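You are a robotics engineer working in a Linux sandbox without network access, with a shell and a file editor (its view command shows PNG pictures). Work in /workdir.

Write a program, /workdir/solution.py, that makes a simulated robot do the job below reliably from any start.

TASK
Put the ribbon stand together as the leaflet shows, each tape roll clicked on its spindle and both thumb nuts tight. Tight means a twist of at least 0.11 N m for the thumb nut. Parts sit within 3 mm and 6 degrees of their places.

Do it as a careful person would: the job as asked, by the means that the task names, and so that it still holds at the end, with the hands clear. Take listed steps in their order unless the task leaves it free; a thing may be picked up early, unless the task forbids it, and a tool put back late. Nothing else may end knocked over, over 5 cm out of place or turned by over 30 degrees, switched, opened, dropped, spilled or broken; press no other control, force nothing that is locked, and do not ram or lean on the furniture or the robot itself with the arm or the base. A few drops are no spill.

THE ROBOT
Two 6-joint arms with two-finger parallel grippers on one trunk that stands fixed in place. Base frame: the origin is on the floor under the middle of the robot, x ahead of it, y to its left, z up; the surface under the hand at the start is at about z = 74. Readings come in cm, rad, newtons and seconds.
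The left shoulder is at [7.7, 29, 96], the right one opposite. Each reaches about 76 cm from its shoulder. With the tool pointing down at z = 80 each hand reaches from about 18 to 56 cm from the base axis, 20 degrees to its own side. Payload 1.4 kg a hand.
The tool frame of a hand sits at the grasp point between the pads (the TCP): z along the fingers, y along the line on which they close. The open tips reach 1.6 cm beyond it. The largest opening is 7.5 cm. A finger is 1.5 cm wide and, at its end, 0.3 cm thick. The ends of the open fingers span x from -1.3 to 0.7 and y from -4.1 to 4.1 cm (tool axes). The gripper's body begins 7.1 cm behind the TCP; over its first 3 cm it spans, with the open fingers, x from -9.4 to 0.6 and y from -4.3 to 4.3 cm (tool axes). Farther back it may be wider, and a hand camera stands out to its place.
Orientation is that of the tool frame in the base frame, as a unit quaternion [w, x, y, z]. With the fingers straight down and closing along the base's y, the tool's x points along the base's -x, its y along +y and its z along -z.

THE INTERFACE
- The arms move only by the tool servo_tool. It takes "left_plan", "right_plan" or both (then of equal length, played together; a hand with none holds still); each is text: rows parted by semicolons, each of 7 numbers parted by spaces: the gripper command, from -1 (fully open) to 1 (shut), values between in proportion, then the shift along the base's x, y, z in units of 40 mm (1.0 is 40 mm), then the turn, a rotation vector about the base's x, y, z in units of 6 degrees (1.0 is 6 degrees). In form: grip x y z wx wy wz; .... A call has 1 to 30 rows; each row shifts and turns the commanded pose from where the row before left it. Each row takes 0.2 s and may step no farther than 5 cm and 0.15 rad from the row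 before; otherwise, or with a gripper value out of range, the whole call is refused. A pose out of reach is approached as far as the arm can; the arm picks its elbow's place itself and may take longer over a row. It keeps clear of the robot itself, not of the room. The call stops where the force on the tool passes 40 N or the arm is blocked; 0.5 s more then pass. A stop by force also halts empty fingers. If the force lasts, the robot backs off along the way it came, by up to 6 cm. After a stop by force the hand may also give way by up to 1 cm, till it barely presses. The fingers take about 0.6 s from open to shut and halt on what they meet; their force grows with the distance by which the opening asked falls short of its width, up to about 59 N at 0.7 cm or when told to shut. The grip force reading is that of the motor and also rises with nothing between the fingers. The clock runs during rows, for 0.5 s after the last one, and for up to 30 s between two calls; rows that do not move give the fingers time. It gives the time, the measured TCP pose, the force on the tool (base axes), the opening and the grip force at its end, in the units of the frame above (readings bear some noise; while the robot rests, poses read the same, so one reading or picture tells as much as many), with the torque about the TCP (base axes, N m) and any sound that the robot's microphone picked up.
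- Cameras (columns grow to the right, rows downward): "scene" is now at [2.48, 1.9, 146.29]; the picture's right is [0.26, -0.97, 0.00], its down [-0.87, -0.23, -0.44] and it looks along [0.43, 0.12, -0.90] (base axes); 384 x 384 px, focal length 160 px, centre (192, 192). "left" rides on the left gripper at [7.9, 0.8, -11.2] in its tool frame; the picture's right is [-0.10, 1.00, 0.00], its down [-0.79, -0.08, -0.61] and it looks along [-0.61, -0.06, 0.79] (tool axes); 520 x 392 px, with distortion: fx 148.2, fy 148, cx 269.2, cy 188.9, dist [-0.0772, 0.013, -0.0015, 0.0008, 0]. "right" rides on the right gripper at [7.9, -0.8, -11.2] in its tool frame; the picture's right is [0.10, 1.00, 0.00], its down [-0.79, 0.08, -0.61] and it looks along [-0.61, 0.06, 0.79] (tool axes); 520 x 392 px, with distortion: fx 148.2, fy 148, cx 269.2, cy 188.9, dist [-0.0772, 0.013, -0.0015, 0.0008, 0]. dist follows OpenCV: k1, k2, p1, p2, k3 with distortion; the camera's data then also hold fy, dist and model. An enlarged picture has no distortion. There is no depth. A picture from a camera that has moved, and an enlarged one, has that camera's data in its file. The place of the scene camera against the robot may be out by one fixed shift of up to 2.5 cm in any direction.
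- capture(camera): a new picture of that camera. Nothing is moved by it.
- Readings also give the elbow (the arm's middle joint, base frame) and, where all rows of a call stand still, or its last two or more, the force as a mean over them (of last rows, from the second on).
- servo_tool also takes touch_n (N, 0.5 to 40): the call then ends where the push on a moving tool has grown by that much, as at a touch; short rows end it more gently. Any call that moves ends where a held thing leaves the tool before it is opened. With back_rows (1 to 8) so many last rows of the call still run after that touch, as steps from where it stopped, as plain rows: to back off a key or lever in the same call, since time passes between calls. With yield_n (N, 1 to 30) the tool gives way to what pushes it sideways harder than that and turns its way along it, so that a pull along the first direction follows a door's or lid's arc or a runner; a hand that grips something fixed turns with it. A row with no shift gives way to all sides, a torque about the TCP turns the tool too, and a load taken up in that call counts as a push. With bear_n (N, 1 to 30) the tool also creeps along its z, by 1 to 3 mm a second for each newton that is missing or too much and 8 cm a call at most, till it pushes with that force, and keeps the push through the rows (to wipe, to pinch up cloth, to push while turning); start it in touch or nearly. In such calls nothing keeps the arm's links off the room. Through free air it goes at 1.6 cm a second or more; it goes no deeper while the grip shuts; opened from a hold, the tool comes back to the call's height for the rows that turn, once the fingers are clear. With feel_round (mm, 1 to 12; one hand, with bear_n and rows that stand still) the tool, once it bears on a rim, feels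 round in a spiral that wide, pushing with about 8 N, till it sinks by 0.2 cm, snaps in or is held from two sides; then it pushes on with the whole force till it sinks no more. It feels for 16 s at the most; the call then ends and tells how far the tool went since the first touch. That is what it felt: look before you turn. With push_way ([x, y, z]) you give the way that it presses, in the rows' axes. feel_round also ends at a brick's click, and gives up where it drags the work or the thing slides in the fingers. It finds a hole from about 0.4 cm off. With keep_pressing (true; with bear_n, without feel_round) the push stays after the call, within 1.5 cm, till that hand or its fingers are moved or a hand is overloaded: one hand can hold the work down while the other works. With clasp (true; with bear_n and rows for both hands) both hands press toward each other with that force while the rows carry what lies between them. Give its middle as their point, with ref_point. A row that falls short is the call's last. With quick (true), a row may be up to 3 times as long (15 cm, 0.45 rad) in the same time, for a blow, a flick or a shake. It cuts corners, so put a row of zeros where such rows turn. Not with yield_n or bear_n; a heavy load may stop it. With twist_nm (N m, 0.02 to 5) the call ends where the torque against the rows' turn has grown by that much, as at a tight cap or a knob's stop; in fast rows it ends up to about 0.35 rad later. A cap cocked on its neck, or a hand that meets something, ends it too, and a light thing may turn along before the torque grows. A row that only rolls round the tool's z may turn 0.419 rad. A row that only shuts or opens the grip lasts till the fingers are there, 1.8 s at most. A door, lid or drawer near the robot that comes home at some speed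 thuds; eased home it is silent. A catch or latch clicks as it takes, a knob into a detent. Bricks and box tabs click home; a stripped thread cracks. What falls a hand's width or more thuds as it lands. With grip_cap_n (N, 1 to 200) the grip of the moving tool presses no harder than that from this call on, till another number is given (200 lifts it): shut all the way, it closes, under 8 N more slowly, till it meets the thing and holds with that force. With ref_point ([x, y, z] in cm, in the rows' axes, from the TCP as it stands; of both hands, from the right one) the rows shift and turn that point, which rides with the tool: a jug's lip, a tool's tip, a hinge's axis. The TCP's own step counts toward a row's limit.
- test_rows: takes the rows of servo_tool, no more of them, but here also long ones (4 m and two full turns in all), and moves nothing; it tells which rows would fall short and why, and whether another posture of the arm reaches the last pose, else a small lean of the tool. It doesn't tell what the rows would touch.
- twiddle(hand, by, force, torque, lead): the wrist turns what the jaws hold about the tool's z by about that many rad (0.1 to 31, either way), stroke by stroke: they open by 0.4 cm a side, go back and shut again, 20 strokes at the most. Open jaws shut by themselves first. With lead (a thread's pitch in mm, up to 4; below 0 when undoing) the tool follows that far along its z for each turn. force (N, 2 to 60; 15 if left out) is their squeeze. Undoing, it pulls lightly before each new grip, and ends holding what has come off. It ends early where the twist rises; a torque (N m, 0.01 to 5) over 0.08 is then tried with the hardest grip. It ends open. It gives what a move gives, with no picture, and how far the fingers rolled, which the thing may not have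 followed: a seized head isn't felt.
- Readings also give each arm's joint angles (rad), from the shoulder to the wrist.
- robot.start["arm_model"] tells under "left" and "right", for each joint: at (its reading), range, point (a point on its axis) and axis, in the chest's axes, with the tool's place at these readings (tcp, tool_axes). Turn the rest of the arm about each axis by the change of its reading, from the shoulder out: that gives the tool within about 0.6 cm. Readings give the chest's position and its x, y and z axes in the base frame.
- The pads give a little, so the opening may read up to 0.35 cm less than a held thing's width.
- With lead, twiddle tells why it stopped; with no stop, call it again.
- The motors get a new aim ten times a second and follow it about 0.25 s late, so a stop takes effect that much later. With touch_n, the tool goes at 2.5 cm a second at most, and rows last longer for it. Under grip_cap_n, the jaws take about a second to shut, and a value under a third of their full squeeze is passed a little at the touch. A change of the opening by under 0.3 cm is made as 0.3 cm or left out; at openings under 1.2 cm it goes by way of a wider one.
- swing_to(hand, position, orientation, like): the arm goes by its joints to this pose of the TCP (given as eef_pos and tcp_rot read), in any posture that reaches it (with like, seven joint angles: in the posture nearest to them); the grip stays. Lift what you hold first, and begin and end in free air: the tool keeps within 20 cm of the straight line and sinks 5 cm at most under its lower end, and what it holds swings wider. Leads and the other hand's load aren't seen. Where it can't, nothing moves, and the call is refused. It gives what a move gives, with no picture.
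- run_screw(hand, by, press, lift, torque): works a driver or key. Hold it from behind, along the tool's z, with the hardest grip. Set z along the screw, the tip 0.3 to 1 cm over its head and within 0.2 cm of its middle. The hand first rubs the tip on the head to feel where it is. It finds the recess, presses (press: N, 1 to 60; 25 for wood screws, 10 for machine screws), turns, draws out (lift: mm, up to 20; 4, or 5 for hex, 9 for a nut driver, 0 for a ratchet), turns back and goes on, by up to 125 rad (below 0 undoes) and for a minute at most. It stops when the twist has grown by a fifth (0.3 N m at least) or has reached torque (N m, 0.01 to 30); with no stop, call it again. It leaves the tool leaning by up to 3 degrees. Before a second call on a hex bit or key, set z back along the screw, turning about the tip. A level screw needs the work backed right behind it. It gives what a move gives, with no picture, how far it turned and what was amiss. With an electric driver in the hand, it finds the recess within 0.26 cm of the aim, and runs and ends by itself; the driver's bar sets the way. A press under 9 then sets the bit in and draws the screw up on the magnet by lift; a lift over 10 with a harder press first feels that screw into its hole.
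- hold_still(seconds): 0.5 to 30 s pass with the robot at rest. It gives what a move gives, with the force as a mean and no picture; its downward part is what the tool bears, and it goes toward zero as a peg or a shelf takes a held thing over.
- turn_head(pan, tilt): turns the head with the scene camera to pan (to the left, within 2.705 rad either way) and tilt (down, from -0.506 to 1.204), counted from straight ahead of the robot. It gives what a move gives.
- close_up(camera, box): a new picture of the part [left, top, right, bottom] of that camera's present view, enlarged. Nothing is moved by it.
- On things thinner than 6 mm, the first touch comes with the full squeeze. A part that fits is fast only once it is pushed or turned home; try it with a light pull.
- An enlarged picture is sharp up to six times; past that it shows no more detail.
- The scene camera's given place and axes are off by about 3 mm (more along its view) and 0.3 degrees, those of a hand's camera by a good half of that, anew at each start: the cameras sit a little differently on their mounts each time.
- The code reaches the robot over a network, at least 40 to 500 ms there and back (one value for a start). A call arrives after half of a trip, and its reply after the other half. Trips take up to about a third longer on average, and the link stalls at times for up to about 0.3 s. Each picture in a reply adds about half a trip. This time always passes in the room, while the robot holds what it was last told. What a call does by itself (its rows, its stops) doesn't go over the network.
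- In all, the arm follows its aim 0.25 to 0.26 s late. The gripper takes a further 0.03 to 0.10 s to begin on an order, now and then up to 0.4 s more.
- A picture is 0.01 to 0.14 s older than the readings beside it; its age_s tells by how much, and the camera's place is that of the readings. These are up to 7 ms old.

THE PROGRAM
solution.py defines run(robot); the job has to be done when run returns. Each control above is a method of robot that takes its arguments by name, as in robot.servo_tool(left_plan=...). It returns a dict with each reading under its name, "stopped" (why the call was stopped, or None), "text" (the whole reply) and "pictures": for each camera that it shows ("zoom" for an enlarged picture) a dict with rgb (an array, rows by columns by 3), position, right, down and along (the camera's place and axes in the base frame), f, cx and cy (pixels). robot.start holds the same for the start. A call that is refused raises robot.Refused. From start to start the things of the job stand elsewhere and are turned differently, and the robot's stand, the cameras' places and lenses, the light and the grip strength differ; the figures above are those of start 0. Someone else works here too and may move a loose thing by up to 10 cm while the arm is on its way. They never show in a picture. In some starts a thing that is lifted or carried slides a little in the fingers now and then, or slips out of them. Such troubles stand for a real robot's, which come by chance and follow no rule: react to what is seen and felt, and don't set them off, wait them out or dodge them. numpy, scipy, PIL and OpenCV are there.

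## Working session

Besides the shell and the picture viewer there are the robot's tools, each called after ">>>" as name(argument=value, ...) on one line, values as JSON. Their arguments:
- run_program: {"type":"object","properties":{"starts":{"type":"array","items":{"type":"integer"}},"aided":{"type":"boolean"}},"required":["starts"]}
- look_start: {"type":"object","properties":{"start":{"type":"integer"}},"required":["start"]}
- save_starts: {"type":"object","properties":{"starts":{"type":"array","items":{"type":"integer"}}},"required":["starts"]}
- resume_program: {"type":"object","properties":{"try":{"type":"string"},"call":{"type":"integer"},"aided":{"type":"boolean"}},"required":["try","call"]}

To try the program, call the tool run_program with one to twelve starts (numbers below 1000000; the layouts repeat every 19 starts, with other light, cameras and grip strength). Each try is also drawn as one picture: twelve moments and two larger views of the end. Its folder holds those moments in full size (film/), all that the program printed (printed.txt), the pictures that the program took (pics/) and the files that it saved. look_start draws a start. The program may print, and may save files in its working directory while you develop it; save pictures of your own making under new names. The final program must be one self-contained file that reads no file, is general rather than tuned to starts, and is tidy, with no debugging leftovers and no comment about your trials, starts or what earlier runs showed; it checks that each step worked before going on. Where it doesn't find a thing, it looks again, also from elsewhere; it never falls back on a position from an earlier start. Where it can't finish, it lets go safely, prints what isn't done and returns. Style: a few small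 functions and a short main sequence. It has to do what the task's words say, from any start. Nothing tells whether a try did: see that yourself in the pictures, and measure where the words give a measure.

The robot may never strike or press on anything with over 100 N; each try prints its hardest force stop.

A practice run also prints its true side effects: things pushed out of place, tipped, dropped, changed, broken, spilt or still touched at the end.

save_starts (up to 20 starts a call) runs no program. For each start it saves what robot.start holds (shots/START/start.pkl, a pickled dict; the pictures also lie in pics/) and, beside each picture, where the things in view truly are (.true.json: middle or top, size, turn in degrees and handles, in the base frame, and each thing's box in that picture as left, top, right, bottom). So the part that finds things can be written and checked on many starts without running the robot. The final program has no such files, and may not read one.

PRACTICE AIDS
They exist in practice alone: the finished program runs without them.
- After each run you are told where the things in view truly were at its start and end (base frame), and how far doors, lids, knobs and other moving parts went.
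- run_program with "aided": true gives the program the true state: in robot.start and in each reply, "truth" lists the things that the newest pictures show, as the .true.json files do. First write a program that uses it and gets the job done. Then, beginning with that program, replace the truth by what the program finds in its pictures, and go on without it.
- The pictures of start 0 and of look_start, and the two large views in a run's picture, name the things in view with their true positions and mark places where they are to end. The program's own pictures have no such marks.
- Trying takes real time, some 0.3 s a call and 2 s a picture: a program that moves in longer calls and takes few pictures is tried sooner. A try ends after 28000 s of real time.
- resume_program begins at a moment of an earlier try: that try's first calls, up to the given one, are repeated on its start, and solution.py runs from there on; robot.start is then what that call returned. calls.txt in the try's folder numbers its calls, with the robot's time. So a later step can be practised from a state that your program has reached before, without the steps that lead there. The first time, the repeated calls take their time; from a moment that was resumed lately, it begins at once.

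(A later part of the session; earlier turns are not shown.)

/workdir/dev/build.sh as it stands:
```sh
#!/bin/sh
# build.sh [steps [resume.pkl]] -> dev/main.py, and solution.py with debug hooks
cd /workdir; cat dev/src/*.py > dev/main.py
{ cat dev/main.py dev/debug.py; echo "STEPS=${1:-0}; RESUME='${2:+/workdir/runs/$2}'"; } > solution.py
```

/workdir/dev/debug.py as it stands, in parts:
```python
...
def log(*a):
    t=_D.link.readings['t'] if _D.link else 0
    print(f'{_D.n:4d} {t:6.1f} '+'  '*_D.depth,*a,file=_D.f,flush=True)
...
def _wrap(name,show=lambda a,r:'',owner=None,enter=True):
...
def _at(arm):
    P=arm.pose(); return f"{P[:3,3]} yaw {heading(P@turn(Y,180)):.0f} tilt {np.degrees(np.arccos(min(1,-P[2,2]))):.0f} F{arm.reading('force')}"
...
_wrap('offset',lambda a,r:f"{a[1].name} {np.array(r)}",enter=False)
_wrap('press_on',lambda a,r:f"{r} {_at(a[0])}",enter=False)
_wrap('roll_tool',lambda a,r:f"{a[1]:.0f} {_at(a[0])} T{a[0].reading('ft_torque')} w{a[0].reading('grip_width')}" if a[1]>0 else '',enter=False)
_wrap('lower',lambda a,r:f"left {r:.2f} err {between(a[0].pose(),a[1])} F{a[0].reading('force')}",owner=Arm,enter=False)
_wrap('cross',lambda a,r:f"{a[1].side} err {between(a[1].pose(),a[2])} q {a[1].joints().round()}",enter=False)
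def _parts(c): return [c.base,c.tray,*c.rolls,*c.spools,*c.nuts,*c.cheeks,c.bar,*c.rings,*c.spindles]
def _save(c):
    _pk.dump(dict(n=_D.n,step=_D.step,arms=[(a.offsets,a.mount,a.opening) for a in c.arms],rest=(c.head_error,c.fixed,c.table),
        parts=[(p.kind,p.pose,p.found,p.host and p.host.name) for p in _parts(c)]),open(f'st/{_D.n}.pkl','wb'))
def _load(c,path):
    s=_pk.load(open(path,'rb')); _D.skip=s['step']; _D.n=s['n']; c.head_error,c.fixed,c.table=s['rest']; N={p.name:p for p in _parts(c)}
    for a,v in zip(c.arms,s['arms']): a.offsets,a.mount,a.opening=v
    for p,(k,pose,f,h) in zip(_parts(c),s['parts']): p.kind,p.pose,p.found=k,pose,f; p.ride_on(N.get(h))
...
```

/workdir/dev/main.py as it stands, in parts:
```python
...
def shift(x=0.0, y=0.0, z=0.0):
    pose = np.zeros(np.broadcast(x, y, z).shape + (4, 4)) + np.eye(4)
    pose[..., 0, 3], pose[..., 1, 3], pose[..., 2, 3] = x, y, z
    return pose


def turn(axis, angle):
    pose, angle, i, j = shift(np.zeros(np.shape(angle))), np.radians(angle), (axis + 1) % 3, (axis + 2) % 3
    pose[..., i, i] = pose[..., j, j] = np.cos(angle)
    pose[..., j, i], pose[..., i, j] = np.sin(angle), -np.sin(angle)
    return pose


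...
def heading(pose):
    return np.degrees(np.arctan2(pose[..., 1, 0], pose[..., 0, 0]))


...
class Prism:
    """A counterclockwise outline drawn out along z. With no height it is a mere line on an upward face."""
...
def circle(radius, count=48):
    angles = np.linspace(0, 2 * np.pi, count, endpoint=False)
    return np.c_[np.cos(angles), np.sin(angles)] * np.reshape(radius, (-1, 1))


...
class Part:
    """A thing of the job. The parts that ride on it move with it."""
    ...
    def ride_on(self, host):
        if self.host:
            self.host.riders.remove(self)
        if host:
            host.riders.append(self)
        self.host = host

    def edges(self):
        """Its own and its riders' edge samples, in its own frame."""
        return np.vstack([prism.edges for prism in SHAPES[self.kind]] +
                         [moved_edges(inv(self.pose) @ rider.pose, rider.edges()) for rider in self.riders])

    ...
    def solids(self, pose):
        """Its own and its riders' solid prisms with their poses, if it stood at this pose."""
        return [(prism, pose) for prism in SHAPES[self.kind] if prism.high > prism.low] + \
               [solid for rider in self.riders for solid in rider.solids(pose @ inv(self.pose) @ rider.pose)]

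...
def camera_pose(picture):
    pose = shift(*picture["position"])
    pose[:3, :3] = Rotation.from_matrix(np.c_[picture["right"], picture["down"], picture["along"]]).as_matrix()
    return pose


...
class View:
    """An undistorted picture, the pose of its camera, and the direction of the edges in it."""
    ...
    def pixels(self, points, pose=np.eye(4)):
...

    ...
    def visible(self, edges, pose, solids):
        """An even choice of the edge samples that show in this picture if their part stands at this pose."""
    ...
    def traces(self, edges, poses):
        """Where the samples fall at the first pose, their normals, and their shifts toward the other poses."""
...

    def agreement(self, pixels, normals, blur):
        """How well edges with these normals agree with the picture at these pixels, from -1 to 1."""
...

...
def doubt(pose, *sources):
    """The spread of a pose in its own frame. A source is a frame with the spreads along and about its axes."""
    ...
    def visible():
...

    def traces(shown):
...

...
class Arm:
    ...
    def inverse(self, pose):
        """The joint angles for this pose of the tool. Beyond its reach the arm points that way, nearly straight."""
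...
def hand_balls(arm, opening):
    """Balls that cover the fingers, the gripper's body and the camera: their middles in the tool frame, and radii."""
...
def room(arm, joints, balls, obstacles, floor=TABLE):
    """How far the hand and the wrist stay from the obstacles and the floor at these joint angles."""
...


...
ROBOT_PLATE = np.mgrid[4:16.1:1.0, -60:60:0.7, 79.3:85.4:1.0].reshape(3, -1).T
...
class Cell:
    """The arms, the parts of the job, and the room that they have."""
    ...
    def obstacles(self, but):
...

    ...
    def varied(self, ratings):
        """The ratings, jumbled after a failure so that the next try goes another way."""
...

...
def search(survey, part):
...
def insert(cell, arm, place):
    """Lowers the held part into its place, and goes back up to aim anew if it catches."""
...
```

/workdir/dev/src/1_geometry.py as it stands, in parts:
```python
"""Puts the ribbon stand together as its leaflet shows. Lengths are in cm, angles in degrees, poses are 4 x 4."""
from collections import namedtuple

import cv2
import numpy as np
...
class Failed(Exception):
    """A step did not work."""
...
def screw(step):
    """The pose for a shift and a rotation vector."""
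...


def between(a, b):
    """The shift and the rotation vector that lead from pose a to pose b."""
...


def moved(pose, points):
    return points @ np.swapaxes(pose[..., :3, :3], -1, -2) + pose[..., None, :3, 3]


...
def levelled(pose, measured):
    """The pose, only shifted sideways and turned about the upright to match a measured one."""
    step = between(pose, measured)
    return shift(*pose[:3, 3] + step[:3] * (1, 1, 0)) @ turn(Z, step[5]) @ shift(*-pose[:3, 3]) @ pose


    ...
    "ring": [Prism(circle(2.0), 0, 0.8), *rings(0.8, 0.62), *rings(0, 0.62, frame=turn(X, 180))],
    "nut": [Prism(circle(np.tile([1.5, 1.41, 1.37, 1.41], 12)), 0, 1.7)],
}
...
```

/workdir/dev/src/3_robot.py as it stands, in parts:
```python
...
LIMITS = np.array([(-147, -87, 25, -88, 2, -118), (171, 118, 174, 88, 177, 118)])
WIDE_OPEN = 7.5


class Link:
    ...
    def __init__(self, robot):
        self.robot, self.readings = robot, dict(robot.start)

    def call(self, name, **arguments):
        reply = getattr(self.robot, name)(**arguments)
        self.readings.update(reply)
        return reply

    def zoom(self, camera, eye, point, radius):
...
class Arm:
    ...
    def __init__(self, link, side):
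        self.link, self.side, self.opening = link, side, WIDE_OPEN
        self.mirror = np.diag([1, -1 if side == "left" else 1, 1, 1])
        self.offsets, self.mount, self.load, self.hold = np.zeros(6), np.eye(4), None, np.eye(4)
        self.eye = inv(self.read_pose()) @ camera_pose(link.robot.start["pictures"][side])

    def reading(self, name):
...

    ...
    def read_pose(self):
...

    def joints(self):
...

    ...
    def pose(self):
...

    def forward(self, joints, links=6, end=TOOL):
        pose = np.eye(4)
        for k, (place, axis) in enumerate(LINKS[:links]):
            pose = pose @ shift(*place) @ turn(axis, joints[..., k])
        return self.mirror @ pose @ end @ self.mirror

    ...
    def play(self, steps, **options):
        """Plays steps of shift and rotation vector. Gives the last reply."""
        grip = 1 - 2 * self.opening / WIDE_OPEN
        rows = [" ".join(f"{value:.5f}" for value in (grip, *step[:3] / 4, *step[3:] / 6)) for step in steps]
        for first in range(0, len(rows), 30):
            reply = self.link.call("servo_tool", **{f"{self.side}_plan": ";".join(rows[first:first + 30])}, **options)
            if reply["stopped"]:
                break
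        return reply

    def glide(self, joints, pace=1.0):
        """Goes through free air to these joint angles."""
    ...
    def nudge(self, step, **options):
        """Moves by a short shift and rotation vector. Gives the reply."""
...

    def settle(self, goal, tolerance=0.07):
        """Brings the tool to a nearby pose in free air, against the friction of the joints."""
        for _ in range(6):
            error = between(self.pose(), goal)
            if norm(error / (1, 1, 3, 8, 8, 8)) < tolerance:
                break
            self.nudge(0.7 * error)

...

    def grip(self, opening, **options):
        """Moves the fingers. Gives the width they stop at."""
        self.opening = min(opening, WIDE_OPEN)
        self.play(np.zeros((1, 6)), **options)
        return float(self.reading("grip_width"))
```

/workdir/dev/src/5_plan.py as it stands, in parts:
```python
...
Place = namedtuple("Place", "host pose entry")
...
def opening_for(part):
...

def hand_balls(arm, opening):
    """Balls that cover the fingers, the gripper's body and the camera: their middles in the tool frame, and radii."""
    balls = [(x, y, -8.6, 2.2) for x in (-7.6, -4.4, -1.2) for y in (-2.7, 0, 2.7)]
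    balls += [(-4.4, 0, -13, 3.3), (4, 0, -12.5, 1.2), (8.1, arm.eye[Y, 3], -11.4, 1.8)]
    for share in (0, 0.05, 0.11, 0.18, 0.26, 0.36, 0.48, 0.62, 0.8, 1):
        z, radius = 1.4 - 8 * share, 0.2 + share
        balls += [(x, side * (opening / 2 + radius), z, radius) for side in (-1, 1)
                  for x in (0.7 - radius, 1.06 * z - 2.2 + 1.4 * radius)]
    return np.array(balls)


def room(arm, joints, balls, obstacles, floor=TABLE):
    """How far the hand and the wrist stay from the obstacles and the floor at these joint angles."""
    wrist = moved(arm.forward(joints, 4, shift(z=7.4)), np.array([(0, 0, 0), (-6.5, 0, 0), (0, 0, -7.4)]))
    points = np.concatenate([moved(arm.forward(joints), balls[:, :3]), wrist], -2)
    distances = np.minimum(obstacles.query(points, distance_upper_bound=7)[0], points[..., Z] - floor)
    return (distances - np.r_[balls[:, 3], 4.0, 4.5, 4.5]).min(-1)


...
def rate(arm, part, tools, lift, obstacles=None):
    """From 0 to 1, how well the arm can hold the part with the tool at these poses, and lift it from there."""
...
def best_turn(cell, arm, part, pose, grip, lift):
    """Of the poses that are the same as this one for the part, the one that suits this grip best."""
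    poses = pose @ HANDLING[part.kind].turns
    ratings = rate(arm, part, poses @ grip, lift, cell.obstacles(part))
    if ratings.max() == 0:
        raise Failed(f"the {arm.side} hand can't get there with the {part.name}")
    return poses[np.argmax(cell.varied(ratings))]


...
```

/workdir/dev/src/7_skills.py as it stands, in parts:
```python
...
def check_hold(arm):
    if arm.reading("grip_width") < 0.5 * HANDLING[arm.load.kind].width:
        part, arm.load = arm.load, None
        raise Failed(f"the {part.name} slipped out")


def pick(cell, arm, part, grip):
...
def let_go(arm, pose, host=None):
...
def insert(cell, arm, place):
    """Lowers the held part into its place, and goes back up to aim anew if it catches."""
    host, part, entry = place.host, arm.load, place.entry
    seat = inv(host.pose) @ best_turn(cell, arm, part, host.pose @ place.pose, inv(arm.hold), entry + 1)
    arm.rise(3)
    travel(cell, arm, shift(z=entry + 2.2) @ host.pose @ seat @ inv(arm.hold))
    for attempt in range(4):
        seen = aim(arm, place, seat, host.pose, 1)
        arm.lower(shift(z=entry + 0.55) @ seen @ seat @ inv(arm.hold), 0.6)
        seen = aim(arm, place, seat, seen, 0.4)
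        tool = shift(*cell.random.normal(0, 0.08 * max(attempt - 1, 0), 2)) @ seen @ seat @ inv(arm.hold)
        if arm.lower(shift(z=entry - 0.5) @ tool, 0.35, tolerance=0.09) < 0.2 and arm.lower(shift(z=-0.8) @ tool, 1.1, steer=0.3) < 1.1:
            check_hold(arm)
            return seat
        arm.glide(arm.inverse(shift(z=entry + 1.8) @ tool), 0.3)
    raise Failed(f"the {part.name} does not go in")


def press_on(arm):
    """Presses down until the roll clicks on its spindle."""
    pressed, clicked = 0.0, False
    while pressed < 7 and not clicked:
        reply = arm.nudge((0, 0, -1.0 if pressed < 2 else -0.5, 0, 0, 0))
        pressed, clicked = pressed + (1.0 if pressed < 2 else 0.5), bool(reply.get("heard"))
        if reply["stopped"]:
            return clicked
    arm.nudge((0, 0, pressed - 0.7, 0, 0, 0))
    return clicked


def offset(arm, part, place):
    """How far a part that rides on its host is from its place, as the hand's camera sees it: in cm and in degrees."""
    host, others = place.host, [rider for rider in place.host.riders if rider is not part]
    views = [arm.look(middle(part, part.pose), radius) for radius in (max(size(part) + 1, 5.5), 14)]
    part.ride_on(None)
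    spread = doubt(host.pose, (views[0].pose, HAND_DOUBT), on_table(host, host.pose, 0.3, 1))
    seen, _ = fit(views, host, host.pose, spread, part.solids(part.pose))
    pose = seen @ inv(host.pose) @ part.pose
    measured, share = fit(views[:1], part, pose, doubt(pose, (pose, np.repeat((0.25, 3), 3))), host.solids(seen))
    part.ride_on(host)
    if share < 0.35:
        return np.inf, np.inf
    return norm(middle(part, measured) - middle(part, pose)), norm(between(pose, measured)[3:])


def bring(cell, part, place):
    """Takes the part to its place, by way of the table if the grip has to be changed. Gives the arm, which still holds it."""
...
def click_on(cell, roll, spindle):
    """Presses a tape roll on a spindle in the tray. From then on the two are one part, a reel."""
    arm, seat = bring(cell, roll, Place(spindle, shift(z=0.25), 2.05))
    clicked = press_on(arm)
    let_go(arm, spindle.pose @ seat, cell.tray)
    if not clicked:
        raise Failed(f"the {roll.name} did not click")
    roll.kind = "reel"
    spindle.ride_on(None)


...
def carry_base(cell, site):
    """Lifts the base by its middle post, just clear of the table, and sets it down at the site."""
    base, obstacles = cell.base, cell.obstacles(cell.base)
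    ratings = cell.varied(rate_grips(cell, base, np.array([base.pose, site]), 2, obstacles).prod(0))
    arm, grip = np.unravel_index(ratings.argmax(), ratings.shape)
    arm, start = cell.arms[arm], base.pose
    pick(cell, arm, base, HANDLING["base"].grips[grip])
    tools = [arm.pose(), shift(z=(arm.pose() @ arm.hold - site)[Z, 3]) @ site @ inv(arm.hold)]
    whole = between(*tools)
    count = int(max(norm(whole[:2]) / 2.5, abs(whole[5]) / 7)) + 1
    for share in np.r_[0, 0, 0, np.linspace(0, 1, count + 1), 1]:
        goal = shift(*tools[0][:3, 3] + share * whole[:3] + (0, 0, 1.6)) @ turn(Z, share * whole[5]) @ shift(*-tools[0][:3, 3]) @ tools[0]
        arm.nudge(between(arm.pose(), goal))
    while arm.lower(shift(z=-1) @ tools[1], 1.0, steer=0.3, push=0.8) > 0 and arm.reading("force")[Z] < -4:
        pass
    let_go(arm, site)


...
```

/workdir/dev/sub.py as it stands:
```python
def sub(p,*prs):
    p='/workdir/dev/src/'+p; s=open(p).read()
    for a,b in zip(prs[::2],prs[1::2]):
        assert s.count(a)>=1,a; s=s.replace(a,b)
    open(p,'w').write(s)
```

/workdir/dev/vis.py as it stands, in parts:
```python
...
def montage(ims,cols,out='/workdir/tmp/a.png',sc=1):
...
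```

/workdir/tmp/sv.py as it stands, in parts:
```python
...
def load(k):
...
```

View /workdir/tmp/a.png

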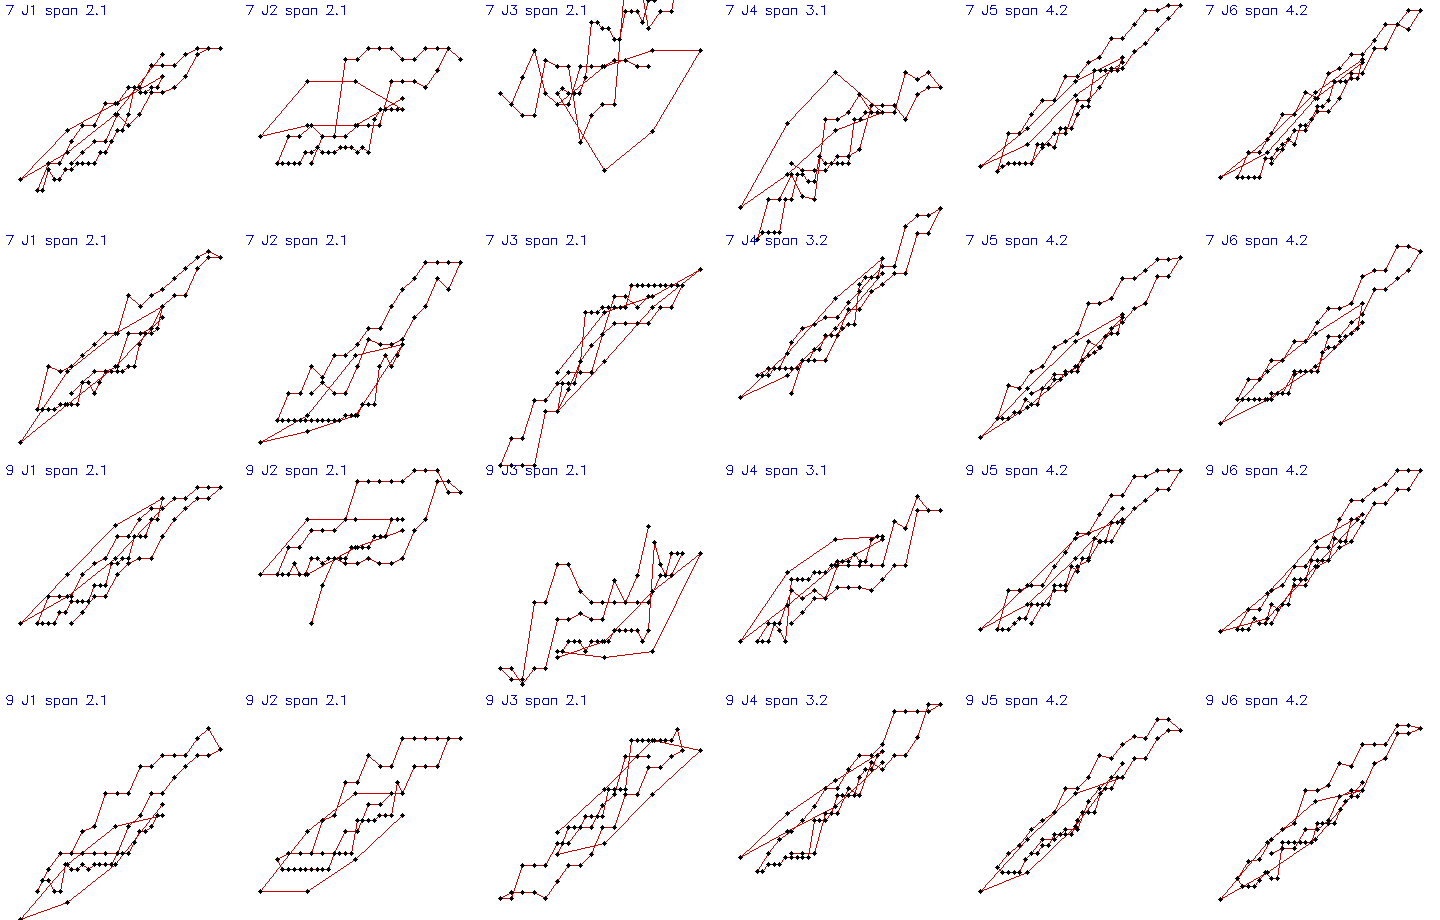

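```bash
cd /workdir && cat > tmp/gd.py <<'E'
import pickle,numpy as np,sys,re; sys.path.insert(0,'dev')
from main import *
np.set_printoptions(precision=2,suppress=True,linewidth=200)
st=pickle.load(open('shots/1/start.pkl','rb'))
class R: start=st
L=Cell(R).arms[0]
B=[];other=0
for s in (7,9):
    for T,t in pickle.load(open(f'runs/031_start{s}/log.pkl','rb'))['gd']:
        m=re.search(r"row (\d+): the arm would meet the robot's body; short by ([\d.]+)",t)
        if not m or int(m[1])<4: other+=1; continue
        x=28-.5*(int(m[1])-3)+float(m[2]); B.append(shift(x=x-34)@T)
B=np.array(B); print(len(B),other); pickle.dump(B,open('tmp/guard.pkl','wb'))
tree=cKDTree(ROBOT_PLATE); balls=hand_balls(L,7.5); nocam=np.delete(balls,11,0)
r=room(L,L.inverse(B),nocam,tree,0)
yaw=heading(B@turn(Y,180)); 
for lo in range(-180,180,30):
    k=(yaw>=lo)&(yaw<lo+30)
    if k.any(): print(lo,k.sum(),'room',np.percentile(r[k],[0,25,50,75,100]),'x',np.percentile(B[k,0,3],[0,50,100]))
E
python3 tmp/gd.py
```

```text
276 224
-150 26 room [0.37 0.58 1.25 1.35 1.89] x [20.6  25.95 28.3 ]
-120 49 room [0.25 0.43 0.73 0.94 1.36] x [20.7 22.5 26.7]
-90 51 room [0.3  0.65 0.76 0.99 1.22] x [20.5 22.7 24. ]
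-60 24 room [0.42 0.69 0.97 1.17 2.98] x [19.7 21.4 27.5]
-30 29 room [ 0.04  0.62  0.81  0.99 83.24] x [17.4 19.6 28. ]
0 30 room [ 0.36  0.55  0.65  0.74 83.52] x [17.2 19.3 28. ]
30 36 room [0.32 0.59 0.77 0.93 4.63] x [19.4  20.75 27.4 ]
60 23 room [0.4  0.67 0.71 0.78 0.97] x [20.6 22.  23.9]
90 7 room [0.36 0.53 0.72 0.98 1.45] x [21.2 23.6 25.2]
120 1 room [1.22 1.22 1.22 1.22 1.22] x [27.1 27.1 27.1]
```

```bash
cd /workdir && cat > tmp/rf.py <<'E'
"""helpers to reload saved fits"""
import sys,pickle,glob; sys.path.insert(0,'/workdir/dev')
import main as M
from main import *
np.set_printoptions(precision=2,suppress=True,linewidth=200)
def mk(t):
    p=Part(t[0],t[1],''); p.pose=t[2]
    for r in t[3]: mk(r).ride_on(p)
    return p
def load(run,n):
    d=pickle.load(open(glob.glob(f'/workdir/runs/{run}*')[0]+f'/ov/{n:04d}.pkl','rb'))
    d['views']=[View(dict(rgb=cv2.imdecode(b,1),f=f,cx=c[0],cy=c[1]),P) for b,P,f,c in d['views']]
    d['part']=mk(d['part']); d['others']=[(Prism(o,l,h,f),q) for o,l,h,f,q in d['others']]
    return d
def draw(v,part,m,others=(),k=2,crop=None):
    im=cv2.resize(np.uint8(np.clip(v.rgb[...,::-1]*1.4,0,255)),None,fx=k,fy=k,interpolation=cv2.INTER_CUBIC)
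    e=v.visible(part.edges(),m,part.solids(m)+list(others)); px=v.pixels(e[:,0],m)*k
    for u,w in px-.5: cv2.circle(im,(int(u*4),int(w*4)),3,(0,255,0),-1,cv2.LINE_8,2)
    if crop:
        c=np.clip(px.mean(0).astype(int),crop,np.array(im.shape[1::-1])-crop); im=im[c[1]-crop:c[1]+crop,c[0]-crop:c[0]+crop]
    return im
E
grep -h "fit#.* nut" runs/030_start6/out.txt | cut -c1-130 | head -30
cat > tmp/n1.py <<'E'
from rf import *
from vis import montage
ims=[]
for run,n in (('030_start9',145),('030_start9',146),('030_start9',147),('030_start9',155)):
    d=load(run,n); v=d['views'][0]; c=(v.pixels(np.array([[0,0,.85]]),d['m'])[0]).astype(int)
    ims.append(cv2.resize(np.uint8(np.clip(255*(v.rgb[c[1]-80:c[1]+70,c[0]-75:c[0]+75,::-1]/200)**.7,0,255))[::-1,::-1],None,fx=2.4,fy=2.4,interpolation=cv2.INTER_CUBIC))
montage(ims,4,sc=1)
E
cd tmp && python3 n1.py
```

```text
 799  872.1    fit#146 nut 1 0.75 d [-0.31 -0.04  0.09  0.03 -0.71 -0.42] | true [36.5, 19.2, 74.9] y82 t0 err [ 0.04 -0.53  0.04]
 804  876.2    fit#147 nut 1 0.77 d [-0.06 -0.04 -0.03  0.2   0.13 -0.73] | true [36.5, 19.2, 74.9] y82 t0 err [-0.02 -0.58  0.01]
 812  884.4    fit#148 nut 1 0.60 d [ 0.06 -0.02 -0.04 -0.07  0.19  0.43] | true [41.3, -0.6, 86.7] y107 t1 err [-0.4  -0.74  0.07
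 818  889.5    fit#150 nut 1 0.54 d [-0.05 -0.01  0.1  -0.03  0.09  0.11] | true [41.0, -0.7, 83.7] y105 t1 err [-0.31 -0.81  0.19
 836  904.5    fit#153 nut 1 0.73 d [ 0.19  0.1  -0.11  2.4  -5.56  1.39] | true [41.0, -0.8, 83.1] y105 t0 err [-0.12 -0.63 -0.03
 839  915.9    fit#154 nut 1 0.68 d [ 0.43 -0.13  0.24  0.8   0.55  0.47] | true [41.0, -0.8, 83.1] y105 t0 err [ 0.11 -0.78  0.24
 846  921.3    fit#155 nut 1 0.70 d [ 0.08 -0.1  -0.05 -0.01 -0.02 -0.6 ] | true [41.0, -0.8, 83.1] y105 t0 err [ 0.18 -0.87  0.2 
 872  962.3    fit#156 nut 1 0.65 d [-0.18  0.2   0.04  0.14 -0.01 -4.28] | true [41.0, -0.8, 82.9] y70 t0 err [-0.   -0.68  0.23]
 895  998.4    fit#157 nut 1 0.69 d [  0.02  -0.02  -0.02   0.01   0.06 -10.15] | true [41.0, -0.8, 82.6] y30 t0 err [ 0.01 -0.69 
 919 1036.0    fit#158 nut 1 0.60 d [-0.01 -0.01 -0.04 -0.05  0.02  9.92] | true [41.0, -0.8, 82.5] y100 t0 err [ 0.01 -0.71  0.22
 927 1053.2    fit#159 nut 2 0.89 d [-0.13 -0.1   0.05  2.1  -0.38 -1.47] 
 933 1058.2    fit#160 nut 2 0.83 d [ 0.04 -0.02 -0.12  0.11 -0.09  0.14] 
 942 1068.2    fit#161 nut 2 0.79 d [-0.18  0.24 -0.1   3.01 -0.61  0.43] 
 947 1072.7    fit#163 nut 2 0.86 d [ 0.02 -0.01 -0.06  0.34 -0.13 -0.04] 
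 961 1083.5    fit#165 nut 2 0.91 d [-0.03  0.01  0.04  0.37  0.23 -0.04] 
 963 1085.2    fit#167 nut 2 0.88 d [ 0.03  0.   -0.02 -0.26 -0.01  0.12] 
 983 1102.0    fit#170 nut 2 0.95 d [-0.03  0.05  0.15  3.27 -2.14 -0.23] 
 987 1114.5    fit#171 nut 2 0.67 d [ 0.3   0.1   0.21  0.58  0.41 -0.05] 
 993 1119.2    fit#172 nut 2 0.60 d [ 0.05 -0.04 -0.12  0.06  0.01 -0.55] 
1016 1157.0    fit#173 nut 2 0.57 d [-0.05  0.12  0.02  0.08 -0.06 -5.91] 
1040 1195.7    fit#174 nut 2 0.67 d [-0.01 -0.02  0.03  0.07  0.07 -7.66] 
1063 1231.6    fit#175 nut 2 0.68 d [ 0.02  0.01 -0.06 -0.05  0.07 -4.81] 
```

View /workdir/tmp/a.png

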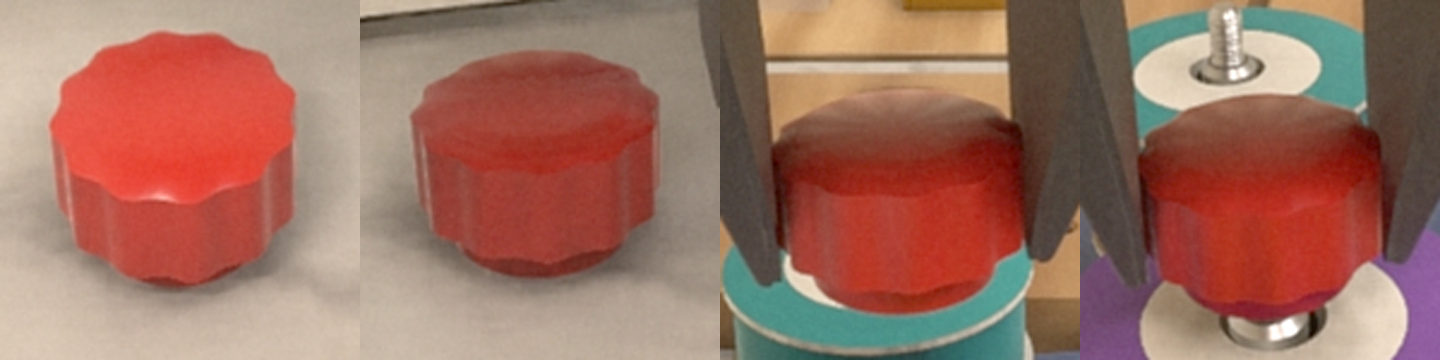

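```bash
cd /workdir/tmp && cat > n2.py <<'E'
from rf import *
from vis import montage
D=[load(r,n) for r,n in (('030_start9',145),('030_start9',146),('030_start9',147),('030_start9',149),('030_start9',155),('030_start6',146),('030_start6',147),('030_start6',148),('030_start6',150),('030_start6',154),('030_start6',159),('030_start6',160),('030_start6',163),('030_start6',172))]
print([t['size'] for t in D[0]['truth'] if 'nut' in t['name']])
def model(p):
    a,b,rc,r,dr=p
    return [Prism(circle(np.tile([r,r-.69*dr,r-dr,r-.69*dr],12)),a,b),Prism(circle(rc),0,a)]
def ev(p,poses):
    SHAPES['nut']=model(p); tot=[];out=[]
    for d,P in zip(D,poses):
        sp=doubt(P,(P,(.1,.1,.1,1,1,5)))
        m,s=fit(d['views'],d['part'],P,sp,d['others']); v=d['views'][0]
        e=v.visible(d['part'].edges(),m,d['part'].solids(m)); px,nr,_=v.traces(e,np.array([m,m]))
        tot.append(v.agreement(px[None],nr,.7).mean()); out.append(m)
    return np.mean(tot),out
p=np.array([.45,1.6,1.05,1.5,.13]); SHAPES['nut']=model(p)
poses=[fit(d['views'],d['part'],d['pose'] if k not in(3,4) else d['pose']@shift(z=-.5),doubt(d['pose'],(d['pose'],(.3,.3,.3,2,2,15))),d['others'])[0] for k,d in enumerate(D)]
best,poses=ev(p,poses)
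for it in range(4):
    for k,st in enumerate((.08,.06,.06,.03,.03)):
        for sg in (1,-1):
            q=p.copy(); q[k]+=sg*st/(1+it//2); s,P=ev(q,poses)
            if s>best: best,p,poses=s,q,P; break
    print(p,best)
SHAPES['nut']=model(p)
montage([draw(d['views'][0],d['part'],P,crop=130) for d,P in zip(D,poses)][:10],5,sc=1)
E
python3 n2.py
```

```text
[[3.0, 3.0, 1.8]]
[0.45 1.6  1.11 1.47 0.1 ] 0.787036
[0.45 1.6  1.11 1.47 0.1 ] 0.787036
[0.45 1.6  1.11 1.47 0.09] 0.7899484
[0.45 1.57 1.11 1.47 0.09] 0.79220766
```

View /workdir/tmp/a.png

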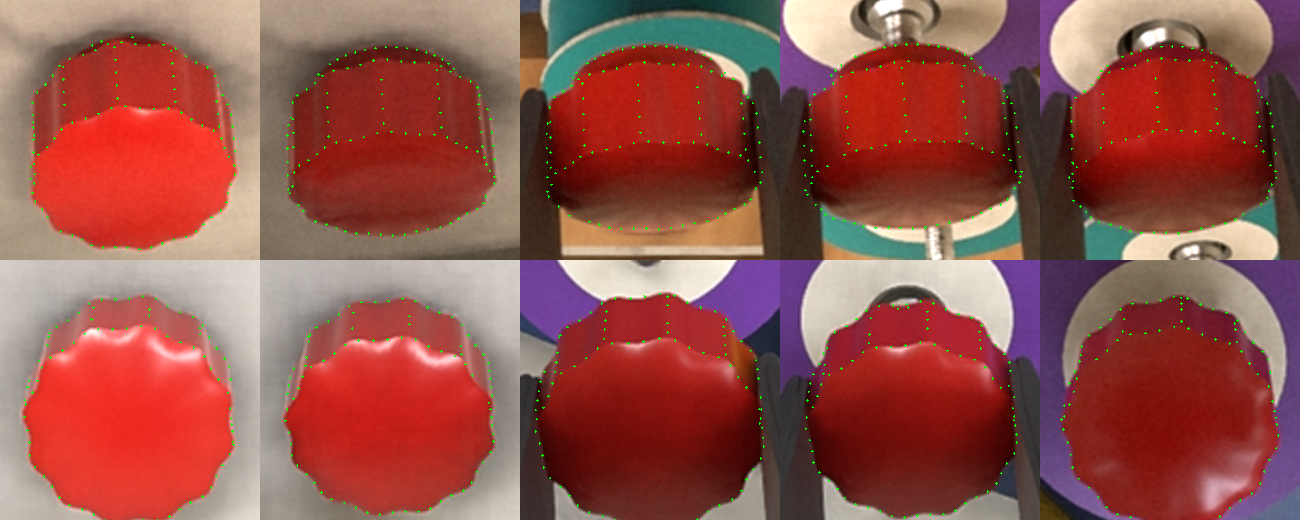

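```bash
cd /workdir && cat > tmp/st.py <<'E'
import sys,re,glob,collections,numpy as np
R=collections.defaultdict(list)
for f in sorted(sum([glob.glob(f'/workdir/runs/{a}*/out.txt') for a in sys.argv[1:]],[])):
    L=open(f).read().split('\n'); last=None; n=0
    for l in L:
        m=re.search(r'lower \[\d+\] left (\S+)',l)
        if m: last=float(m[1])
        if re.search(r' insert ',l): n=0
        if re.search(r'fit#\d+ (base|tray)',l): n+=1
        m=re.search(r'offset \[\d\] (.*) \[',l)
        if m: R[[k for k in('cheek','bar','roll','spool','ring','nut') if k in m[1]][0]].append((last,(n-1)//2))
for k,v in R.items(): print(k,' '.join(f"{a:.2f}{'*'*(b-1)}" for a,b in v))
E
python3 tmp/st.py 030; awk '$1>=836 && $1<=924' runs/030_start6/out.txt | grep -E "roll_tool|STOP" | cut -c1-170
```

```text
cheek 0.84 0.71 0.66 0.69 0.61 0.61 0.68** 0.71* 0.63* 0.82 0.44 0.69
bar 0.78 0.46** 0.93 0.91**
roll 0.74 0.80 0.76 0.74 0.68 0.75
spool 0.85 0.96 0.76 0.91 0.74 0.99 0.83 0.84
ring 0.55 0.62 0.81 0.75
nut 0.77 0.74*
 849  926.8    roll_tool [1] 190 [40.96 -1.44 84.18] yaw -55 tilt 0 F[0.3 0.6 2.4] T[0.04 0.   0.06] w2.89
 858  939.6    roll_tool [1] 190 [40.92 -1.41 84.38] yaw -56 tilt 1 F[5.5 2.8 3.1] T[-0.28  0.2   0.04] w2.89
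 864  949.5    roll_tool [1] 190 [40.96 -1.48 84.61] yaw -55 tilt 0 F[5.9 3.2 2.7] T[-0.27  0.15  0.06] w2.81
 869  958.8    roll_tool [1] 190 [40.98 -1.5  84.22] yaw -55 tilt 0 F[6.  4.3 1.2] T[-0.33  0.22  0.05] w2.89
 876  968.2    roll_tool [1] 190 [40.9  -1.37 84.32] yaw -55 tilt 0 F[4.4 3.1 1.1] T[-0.26  0.22  0.02] w2.89
 881  977.3    roll_tool [1] 190 [40.86 -1.55 84.13] yaw -56 tilt 1 F[-3.2 -1.6  0.5] T[-0.19  0.26  0.04] w2.81
 887  986.5    roll_tool [1] 190 [41.03 -1.59 84.23] yaw -55 tilt 1 F[5.4 2.7 0.7] T[-0.1   0.27  0.08] w2.89
 892  994.9    roll_tool [1] 190 [41.   -1.55 84.1 ] yaw -55 tilt 1 F[6.5 3.6 1.3] T[-0.22  0.36  0.05] w2.89
 901 1006.9    roll_tool [1] 190 [41.02 -1.55 84.26] yaw -56 tilt 1 F[5.7 3.2 4.2] T[-0.32  0.32  0.04] w2.81
 906 1016.0    roll_tool [1] 190 [40.89 -1.44 83.71] yaw -55 tilt 1 F[-2.2 -2.3 -0.7] T[ 0.03 -0.04  0.02] w2.89
 911 1025.0    roll_tool [1] 190 [41.   -1.52 83.89] yaw -55 tilt 1 F[2.8 2.6 3.7] T[-0.06 -0.01  0.09] w2.89
 916 1032.6      STOPPED servo_tool stopped in row 6 (right hand): the torque grew by the amount asked; the commanded pose is now the measured one
 916 1032.6    roll_tool [1] 190 [41.01 -1.51 83.92] yaw 52 tilt 0 F[3.6 3.5 1.8] T[ 0.02 -0.13 -0.21] w2.81
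 922 1040.9      STOPPED servo_tool stopped in row 6 (right hand): the torque grew by the amount asked; the commanded pose is now the measured one
 922 1040.9    roll_tool [1] 68 [41.04 -1.56 83.87] yaw 124 tilt 0 F[1.3 3.4 1.2] T[ 0.03 -0.14 -0.17] w2.89
```

```bash
cd /workdir && cat > tmp/e1.py <<'E'
import sys; sys.path.insert(0,'/workdir/dev')
from sub import sub
sub('1_geometry.py',
'''def moved(pose, points):''','''def stepped(pose, step):
    """The pose after a shift and a turn about its own origin."""
    return shift(*pose[:3, 3]) @ screw(step) @ shift(*-pose[:3, 3]) @ pose


def moved(pose, points):''',
'''    step = between(pose, measured)
    return shift(*pose[:3, 3] + step[:3] * (1, 1, 0)) @ turn(Z, step[5]) @ shift(*-pose[:3, 3]) @ pose
''','''    return stepped(pose, between(pose, measured) * (1, 1, 0, 0, 0, 1))
''',
'''[Prism(circle(np.tile([1.5, 1.41, 1.37, 1.41], 12)), 0, 1.7)]''','''[Prism(circle(np.tile([1.485, 1.42, 1.39, 1.42], 12)), 0.46, 1.6), Prism(circle(1.12), 0, 0.46)]''')
sub('3_robot.py',
'''        self.robot, self.readings = robot, dict(robot.start)
''','''        self.robot, self.readings, self.snaps = robot, dict(robot.start), 0
''',
'''        self.readings.update(reply)
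''','''        self.readings.update(reply)
        self.snaps += "snap" in str(reply.get("heard"))
''',
'''        self.eye = inv(self.read_pose()) @ camera_pose(link.robot.start["pictures"][side])
''','''        self.command = self.read_pose()
        self.eye = inv(self.command) @ camera_pose(link.robot.start["pictures"][side])
''',
'''    def forward(self, joints''','''    def lead(self):
        """How far the commanded pose is ahead of the tool. The arm is soft and pushes in proportion."""
        return between(self.read_pose(), self.command)

    def forward(self, joints''',
'''            if reply["stopped"]:
                break
        return reply
''','''            self.command = reduce(stepped, steps[first:first + 30], self.command)
            if reply["stopped"] or "out of reach" in reply["text"]:
                self.command = self.read_pose()
            if reply["stopped"]:
                break
        return reply
''')
s=open('/workdir/dev/src/3_robot.py').read()
a=s.index('    def settle('); b=s.index('    def grip(')
s=s[:a]+'''    def steer(self, error):
        """A step that works off this error against the joints' friction, but never pushes hard sideways."""
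        lead = self.lead()
        return np.clip(lead + 0.75 * error + 0.05 * np.sign(error) * (abs(error) > 0.07), -SLACK, SLACK) - lead

    def relax(self):
        """Stops pushing on what the tool touches."""
        lead = self.lead()
        excess = lead - np.clip(lead, -0.3 * SLACK.clip(max=3) / (1, 1, 3, 1, 1, 1), 0.3 * SLACK)
        if norm(excess) > 0.15:
            self.nudge(-excess)

    def settle(self, goal, tolerance):
        """Brings the tool to a nearby pose in free air."""
        for _ in range(6):
            error = between(self.pose(), goal)
            if norm(error / (1, 1, 3, 8, 8, 8)) < tolerance:
                break
            self.nudge(self.steer(error))

    def lower(self, goal, stride, tolerance=np.inf, push=1.5):
        """Goes down to the goal, or till the tool trails its command by push. Gives the height left above the goal."""
        free, waits = max(self.lead()[Z], 0), 0
        for _ in range(24):
            error, behind = between(self.pose(), goal), free - self.lead()[Z]
            if error[Z] > -0.1 or behind > push:
                break
            waits = waits + 1 if waits < 3 and norm(error[:2]) > tolerance else 0
            step = self.steer(error)
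            step[Z] = -0.02 if waits else max(error[Z] - 0.5 * max(behind - 0.5, 0), -stride)
            if self.nudge(step)["stopped"]:
                return -error[Z]
        if behind > 0.8:
            self.relax()
        return -error[Z]

    def wiggle(self, radius):
        """Presses down lightly and feels round in a spiral."""
        angles = np.linspace(0, 8 * np.pi, 26)
        radii = radius * np.minimum(0.45 + angles / 30, (8 * np.pi - angles) / 4)
        path = np.c_[radii * np.cos(angles), radii * np.sin(angles), np.full(26, -0.5), np.zeros((26, 3))]
        self.play(np.diff(path, axis=0, prepend=0))

'''+s[b:]
s=s.replace("WIDE_OPEN = 7.5\n","WIDE_OPEN = 7.5\nSLACK = np.array([1.0, 1.0, 20, 2.5, 2.5, 2.5])\n")
open('/workdir/dev/src/3_robot.py','w').write(s)
sub('1_geometry.py','from collections import namedtuple\n','from collections import namedtuple\nfrom functools import reduce\n')
sub('5_plan.py',
'''    balls = [(x, y, -8.6, 2.2) for x in (-7.6, -4.4, -1.2) for y in (-2.7, 0, 2.7)]
    balls += [(-4.4, 0, -13, 3.3), (4, 0, -12.5, 1.2), (8.1, arm.eye[Y, 3], -11.4, 1.8)]
''','''    balls = [(8.1, arm.eye[Y, 3], -11.4, 1.8), (4, 0, -12.5, 1.2), (-4.4, 0, -13, 3.3)]
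    balls += [(x, y, -8.6, 2.2) for x in (-7.6, -4.4, -1.2) for y in (-2.7, 0, 2.7)]
''',
'''    """How far the hand and the wrist stay from the obstacles and the floor at these joint angles."""
    wrist = moved(arm.forward(joints, 4, shift(z=7.4)), np.array([(0, 0, 0), (-6.5, 0, 0), (0, 0, -7.4)]))
    points = np.concatenate([moved(arm.forward(joints), balls[:, :3]), wrist], -2)
    distances = np.minimum(obstacles.query(points, distance_upper_bound=7)[0], points[..., Z] - floor)
    return (distances - np.r_[balls[:, 3], 4.0, 4.5, 4.5]).min(-1)
''','''    """How far the hand and the wrist stay from the obstacles, the floor and the guard zone round the robot's plate."""
    wrist = moved(arm.forward(joints, 4, shift(z=7.4)), np.array([(0, 0, 0), (-6.5, 0, 0), (0, 0, -7.4)]))
    points = np.concatenate([moved(arm.forward(joints), balls[:, :3]), wrist], -2)
    distances = np.minimum(obstacles.query(points, distance_upper_bound=7)[0], points[..., Z] - floor)
    as_read = moved(arm.forward(joints - arm.offsets), balls[2:, :3])
    guard = norm((as_read[..., ::2] - ROBOT_PLATE[-1, ::2]).clip(0), axis=-1) - balls[2:, 3] - 0.8
    return np.minimum((distances - np.r_[balls[:, 3], 4.0, 4.5, 4.5]).min(-1), guard.min(-1))
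''',
'''    ratings = rate(arm, part, poses @ grip, lift, cell.obstacles(part))
    if ratings.max() == 0:
        raise Failed(f"the {arm.side} hand can't get there with the {part.name}")
    return poses[np.argmax(cell.varied(ratings))]
''','''    for height in (0, 0.5, 1.0):
        ratings = rate(arm, part, shift(z=height) @ poses @ grip, lift, cell.obstacles(part))
        if ratings.max() > 0:
            return poses[np.argmax(cell.varied(ratings))]
    raise Failed(f"the {arm.side} hand can't get there with the {part.name}")
''')
sub('7_skills.py',
'''    part, arm.load = arm.load, None
    arm.grip(opening_for(part) - 0.4)
''','''    part, arm.load = arm.load, None
    arm.relax()
    arm.grip(opening_for(part) - 0.4)
''',
'''        tool = shift(*cell.random.normal(0, 0.08 * max(attempt - 1, 0), 2)) @ seen @ seat @ inv(arm.hold)
        if arm.lower(shift(z=entry - 0.5) @ tool, 0.35, tolerance=0.09) < 0.2 and arm.lower(shift(z=-0.8) @ tool, 1.1, steer=0.3) < 1.1:
            check_hold(arm)
            return seat
        arm.glide(arm.inverse(shift(z=entry + 1.8) @ tool), 0.3)
''','''        tool = seen @ seat @ inv(arm.hold)
        arm.lower(shift(z=entry - 0.1) @ tool, 0.35, tolerance=0.1, push=0.8)
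        for radius in (0.45, 0.65, None):
            left = arm.lower(shift(z=-0.8) @ tool, 0.8, push=1.2) - 0.8
            check_hold(arm)
            if left < min(0.35, entry - 0.4) or left < 0.25 and radius != 0.45:
                return seat
            if radius:
                arm.wiggle(radius)
        arm.relax()
        arm.glide(arm.inverse(shift(z=entry + 2.2) @ tool), 0.3)
''')
s=open('/workdir/dev/src/7_skills.py').read()
a=s.index('def press_on('); b=s.index('def offset(')
s=s[:a]+s[b:]
s=s.replace('''    arm, seat = bring(cell, roll, Place(spindle, shift(z=0.25), 2.05))
    clicked = press_on(arm)
    let_go(arm, spindle.pose @ seat, cell.tray)
    if not clicked:
''','''    snaps, stopped = cell.link.snaps, False
    arm, seat = bring(cell, roll, Place(spindle, shift(z=0.25), 2.05))
    while cell.link.snaps == snaps and arm.lead()[Z] > -10 and not stopped:
        stopped = arm.nudge((0, 0, -0.7 - cell.variety, 0, 0, 0))["stopped"]
    cell.note = arm.lead(), arm.reading("force")  #DEV
    log("pressed", *cell.note)  #DEV
    let_go(arm, spindle.pose @ seat, cell.tray)
    if cell.link.snaps == snaps:
''')
s=s.replace('''        goal = shift(*tools[0][:3, 3] + share * whole[:3] + (0, 0, 1.6)) @ turn(Z, share * whole[5]) @ shift(*-tools[0][:3, 3]) @ tools[0]
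        arm.nudge(between(arm.pose(), goal))
    while arm.lower(shift(z=-1) @ tools[1], 1.0, steer=0.3, push=0.8) > 0 and arm.reading("force")[Z] < -4:
        pass
''','''        arm.nudge(between(arm.pose(), shift(z=1.6) @ stepped(tools[0], share * whole)))
        check_hold(arm)
    for _ in range(20):
        if arm.lead()[Z] < 0.3:
            break
        arm.nudge(np.r_[0.4 * between(arm.pose(), tools[1])[:2] - 0.15 * arm.lead()[:2], -0.7, -0.15 * arm.lead()[3:]])
    log("base down", arm.lead(), arm.reading("force"), between(arm.pose(), tools[1]))  #DEV
''')
open('/workdir/dev/src/7_skills.py','w').write(s)
d=open('/workdir/dev/debug.py').read()
d=d.replace('''_wrap('press_on',lambda a,r:f"{r} {_at(a[0])}",enter=False)\n''','''_wrap('wiggle',lambda a,r:f"{a[1]} {_at(a[0])}",owner=Arm,enter=False)
if _os.path.exists('/workdir/dev/NONUTS'): tighten=lambda cell,nut:None
''')
d=d.replace('''err {between(a[0].pose(),a[1])} F{a[0].reading('force')}"''','''err {between(a[0].pose(),a[1])} F{a[0].reading('force')} lead {a[0].lead().round(1)}"''')
d=d.replace('''q {a[1].joints().round()}"''','''q {a[1].joints().round()} lead {a[1].lead().round(1)}"''')
d=d.replace("arms=[(a.offsets,a.mount,a.opening) for a in c.arms]","arms=[(a.offsets,a.mount,a.opening,a.command) for a in c.arms]").replace("a.offsets,a.mount,a.opening=v","a.offsets,a.mount,a.opening,a.command=v")
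open('/workdir/dev/debug.py','w').write(d)
E
python3 tmp/e1.py && touch dev/NONUTS && sh dev/build.sh 0 && cat tmp/t5.py && (cd tmp && timeout 560 python3 t5.py 0 3 16 18 6 2>&1 | cut -c1-400)
```

```text
from sv import *; from t4 import FakeRobot
import __main__; __main__.FakeRobot=FakeRobot
C=pickle.load(open('cells.pkl','rb')); ims=[]
def desc(arm,tool): 
    q=arm.inverse(tool); return f"{arm.side[0]}{np.degrees(np.arccos(-tool[2,2])):.0f}"
def go(cell,part,goal,entry,keep=None):
    out=''
    for _ in range(3):
        try: arm,grip,spot=route(cell,part,goal,entry,keep)
        except Failed as e: return 'FAIL '+str(e)
        out+=desc(arm,part.pose@grip)+('~' if spot is not None else '')+f'({cell.note[2]:.2f})'; part.ride_on(None); part.found=True
        part.move_to(goal if spot is None else spot)
        if spot is None or keep is not None: return out
    return out+'FAIL'
for k in map(int,sys.argv[1:]):
    cell=C[k]; places=leaflet(cell); t=time.time(); site,swept,bl=base_site(cell,places); o=[]
    print(k,'base',cell.base.pose[:2,3],round(heading(cell.base.pose)),'->',site[:2,3],round(heading(site)),[b.name for b in bl],'cost %.1f'%cell.note,base_ratings(cell,site[None],places),'%.0fs'%(time.time()-t))
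    im=np.zeros(GRID.shape,np.uint8); im[cell.table]=90; im[swept]=(90,140,90); im[cell.footprints(None)]=(200,120,60)
    for p in bl: o.append(p.name+':'+go(cell,p,site@places[p].pose,places[p].entry,grown(swept,1.5))); im[outline(p,p.pose)]=(0,200,255)
    r=rate_grips(cell,cell.base,np.array([cell.base.pose,site]),2,cell.obstacles(cell.base)).prod(0).max(); o.append('carry %.2f'%r)
    cell.base.move_to(site); im[outline(cell.base,site)&~(depth(outline(cell.base,site))>.5)]=(0,0,255)
    for p,pl in places.items():
        if not p.found and not p.host: continue
        s=p.name[:3]+p.name[-1]+':'
        if p.kind=='roll':
            sp=cell.spindles[cell.rolls.index(p)]; s+=go(cell,p,sp.pose@shift(z=.25),2.05)+'|'; p.kind='reel'; p.ride_on(cell.tray); sp.ride_on(None)
        s+=go(cell,p,site@pl.pose,pl.entry); p.ride_on(cell.base); o.append(s)
    print('   ',' '.join(o),'%.0fs'%(time.time()-t),flush=True); ims.append(im[::-1,::-1].copy())
montage(ims,4,out=f'/workdir/tmp/p{sys.argv[1]}.png')
0 base [43.7 15.2] 15 -> [40. 15.] 25 [] cost 1.3 (array([1.]), array([0.01])) 2s
    carry 1.00 che1:r10(0.85) che2:r10(0.47) che3:r20(0.48) bar1:r0(0.62) redl:l0(0.68)|l50~(0.21)l0(0.72) grel:r0(0.67)|l45~(0.25)l0(0.72) pinl:l0(0.74) goll:l0(0.81) rin1:l0(0.54) rin2:l20(0.37) purl:l0(0.84) teal:l0(0.84) nut1:l0(0.71) nut2:l0(0.71) 4s
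3 base [40.5  6. ] -90 -> [40.5  6. ] -90 [] cost 0.5 (array([1.]), array([0.49])) 2s
    carry 1.00 che1:r38(0.34) che2:r30(0.38) che3:r20(0.48) bar1:r20(0.53) redl:r0(0.69)|l45~(0.22)l0(0.72) grel:r0(0.68)|l45~(0.24)l0(0.72) pinl:l0(0.74) goll:l0(0.80) rin1:l0(0.54) rin2:r0(0.54) purl:l0(0.84) teal:l0(0.84) nut1:l0(0.71) nut2:l0(0.71) 4s
16 base [38.9 13.8] -98 -> [38.9 13.8] -98 [] cost 0.6 (array([1.]), array([0.56])) 2s
    carry 1.00 che1:l20(0.75) che2:l30(0.38) che3:l45(0.21) bar1:l10(0.63) redl:l0(0.69)|l45~(0.23)l180(0.74) grel:r0(0.68)|l50~(0.21)l180(0.74) pinl:l0(0.74) goll:l0(0.81) rin1:l0(0.54) rin2:r0(0.54) purl:l0(0.84) teal:l12(0.74) nut1:l0(0.71) 4s
18 base [47.9 11.6] 109 -> [43. 12.] 59 ['green roll'] cost 3.0 (array([1.]), array([0.13])) 2s
    green roll:l0~(0.58) carry 1.00 che1:r20(0.66) che2:r10(0.47) che3:r10(0.38) bar1:r10(0.62) redl:r0(0.69)|l45~(0.23)l0(0.72) grel:l30(0.39)|l45~(0.25)l180(0.74) pinl:l0(0.74) goll:l0(0.81) rin1:l0(0.54) rin2:l12(0.38) purl:l0(0.84) teal:l0(0.83) nut1:l12(0.60) nut2:l0(0.71) 9s
6 base [40.5  1. ] -90 -> [40.5  1. ] -90 [] cost 0.4 (array([0.82]), array([0.08])) 2s
    carry 1.00 che1:r30(0.59) che2:r20(0.44) che3:r10(0.52) bar1:r10(0.62) redl:l12(0.23)|l45~(0.22)l0(0.72) grel:r0(0.71)|l45~(0.24)l0(0.72) pinl:l0(0.70) goll:l20(0.58) rin1:r0(0.54) rin2:r0(0.54) purl:l0(0.84) teal:l20(0.65) nut1:l0(0.71) nut2:l12(0.60) 4s
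```

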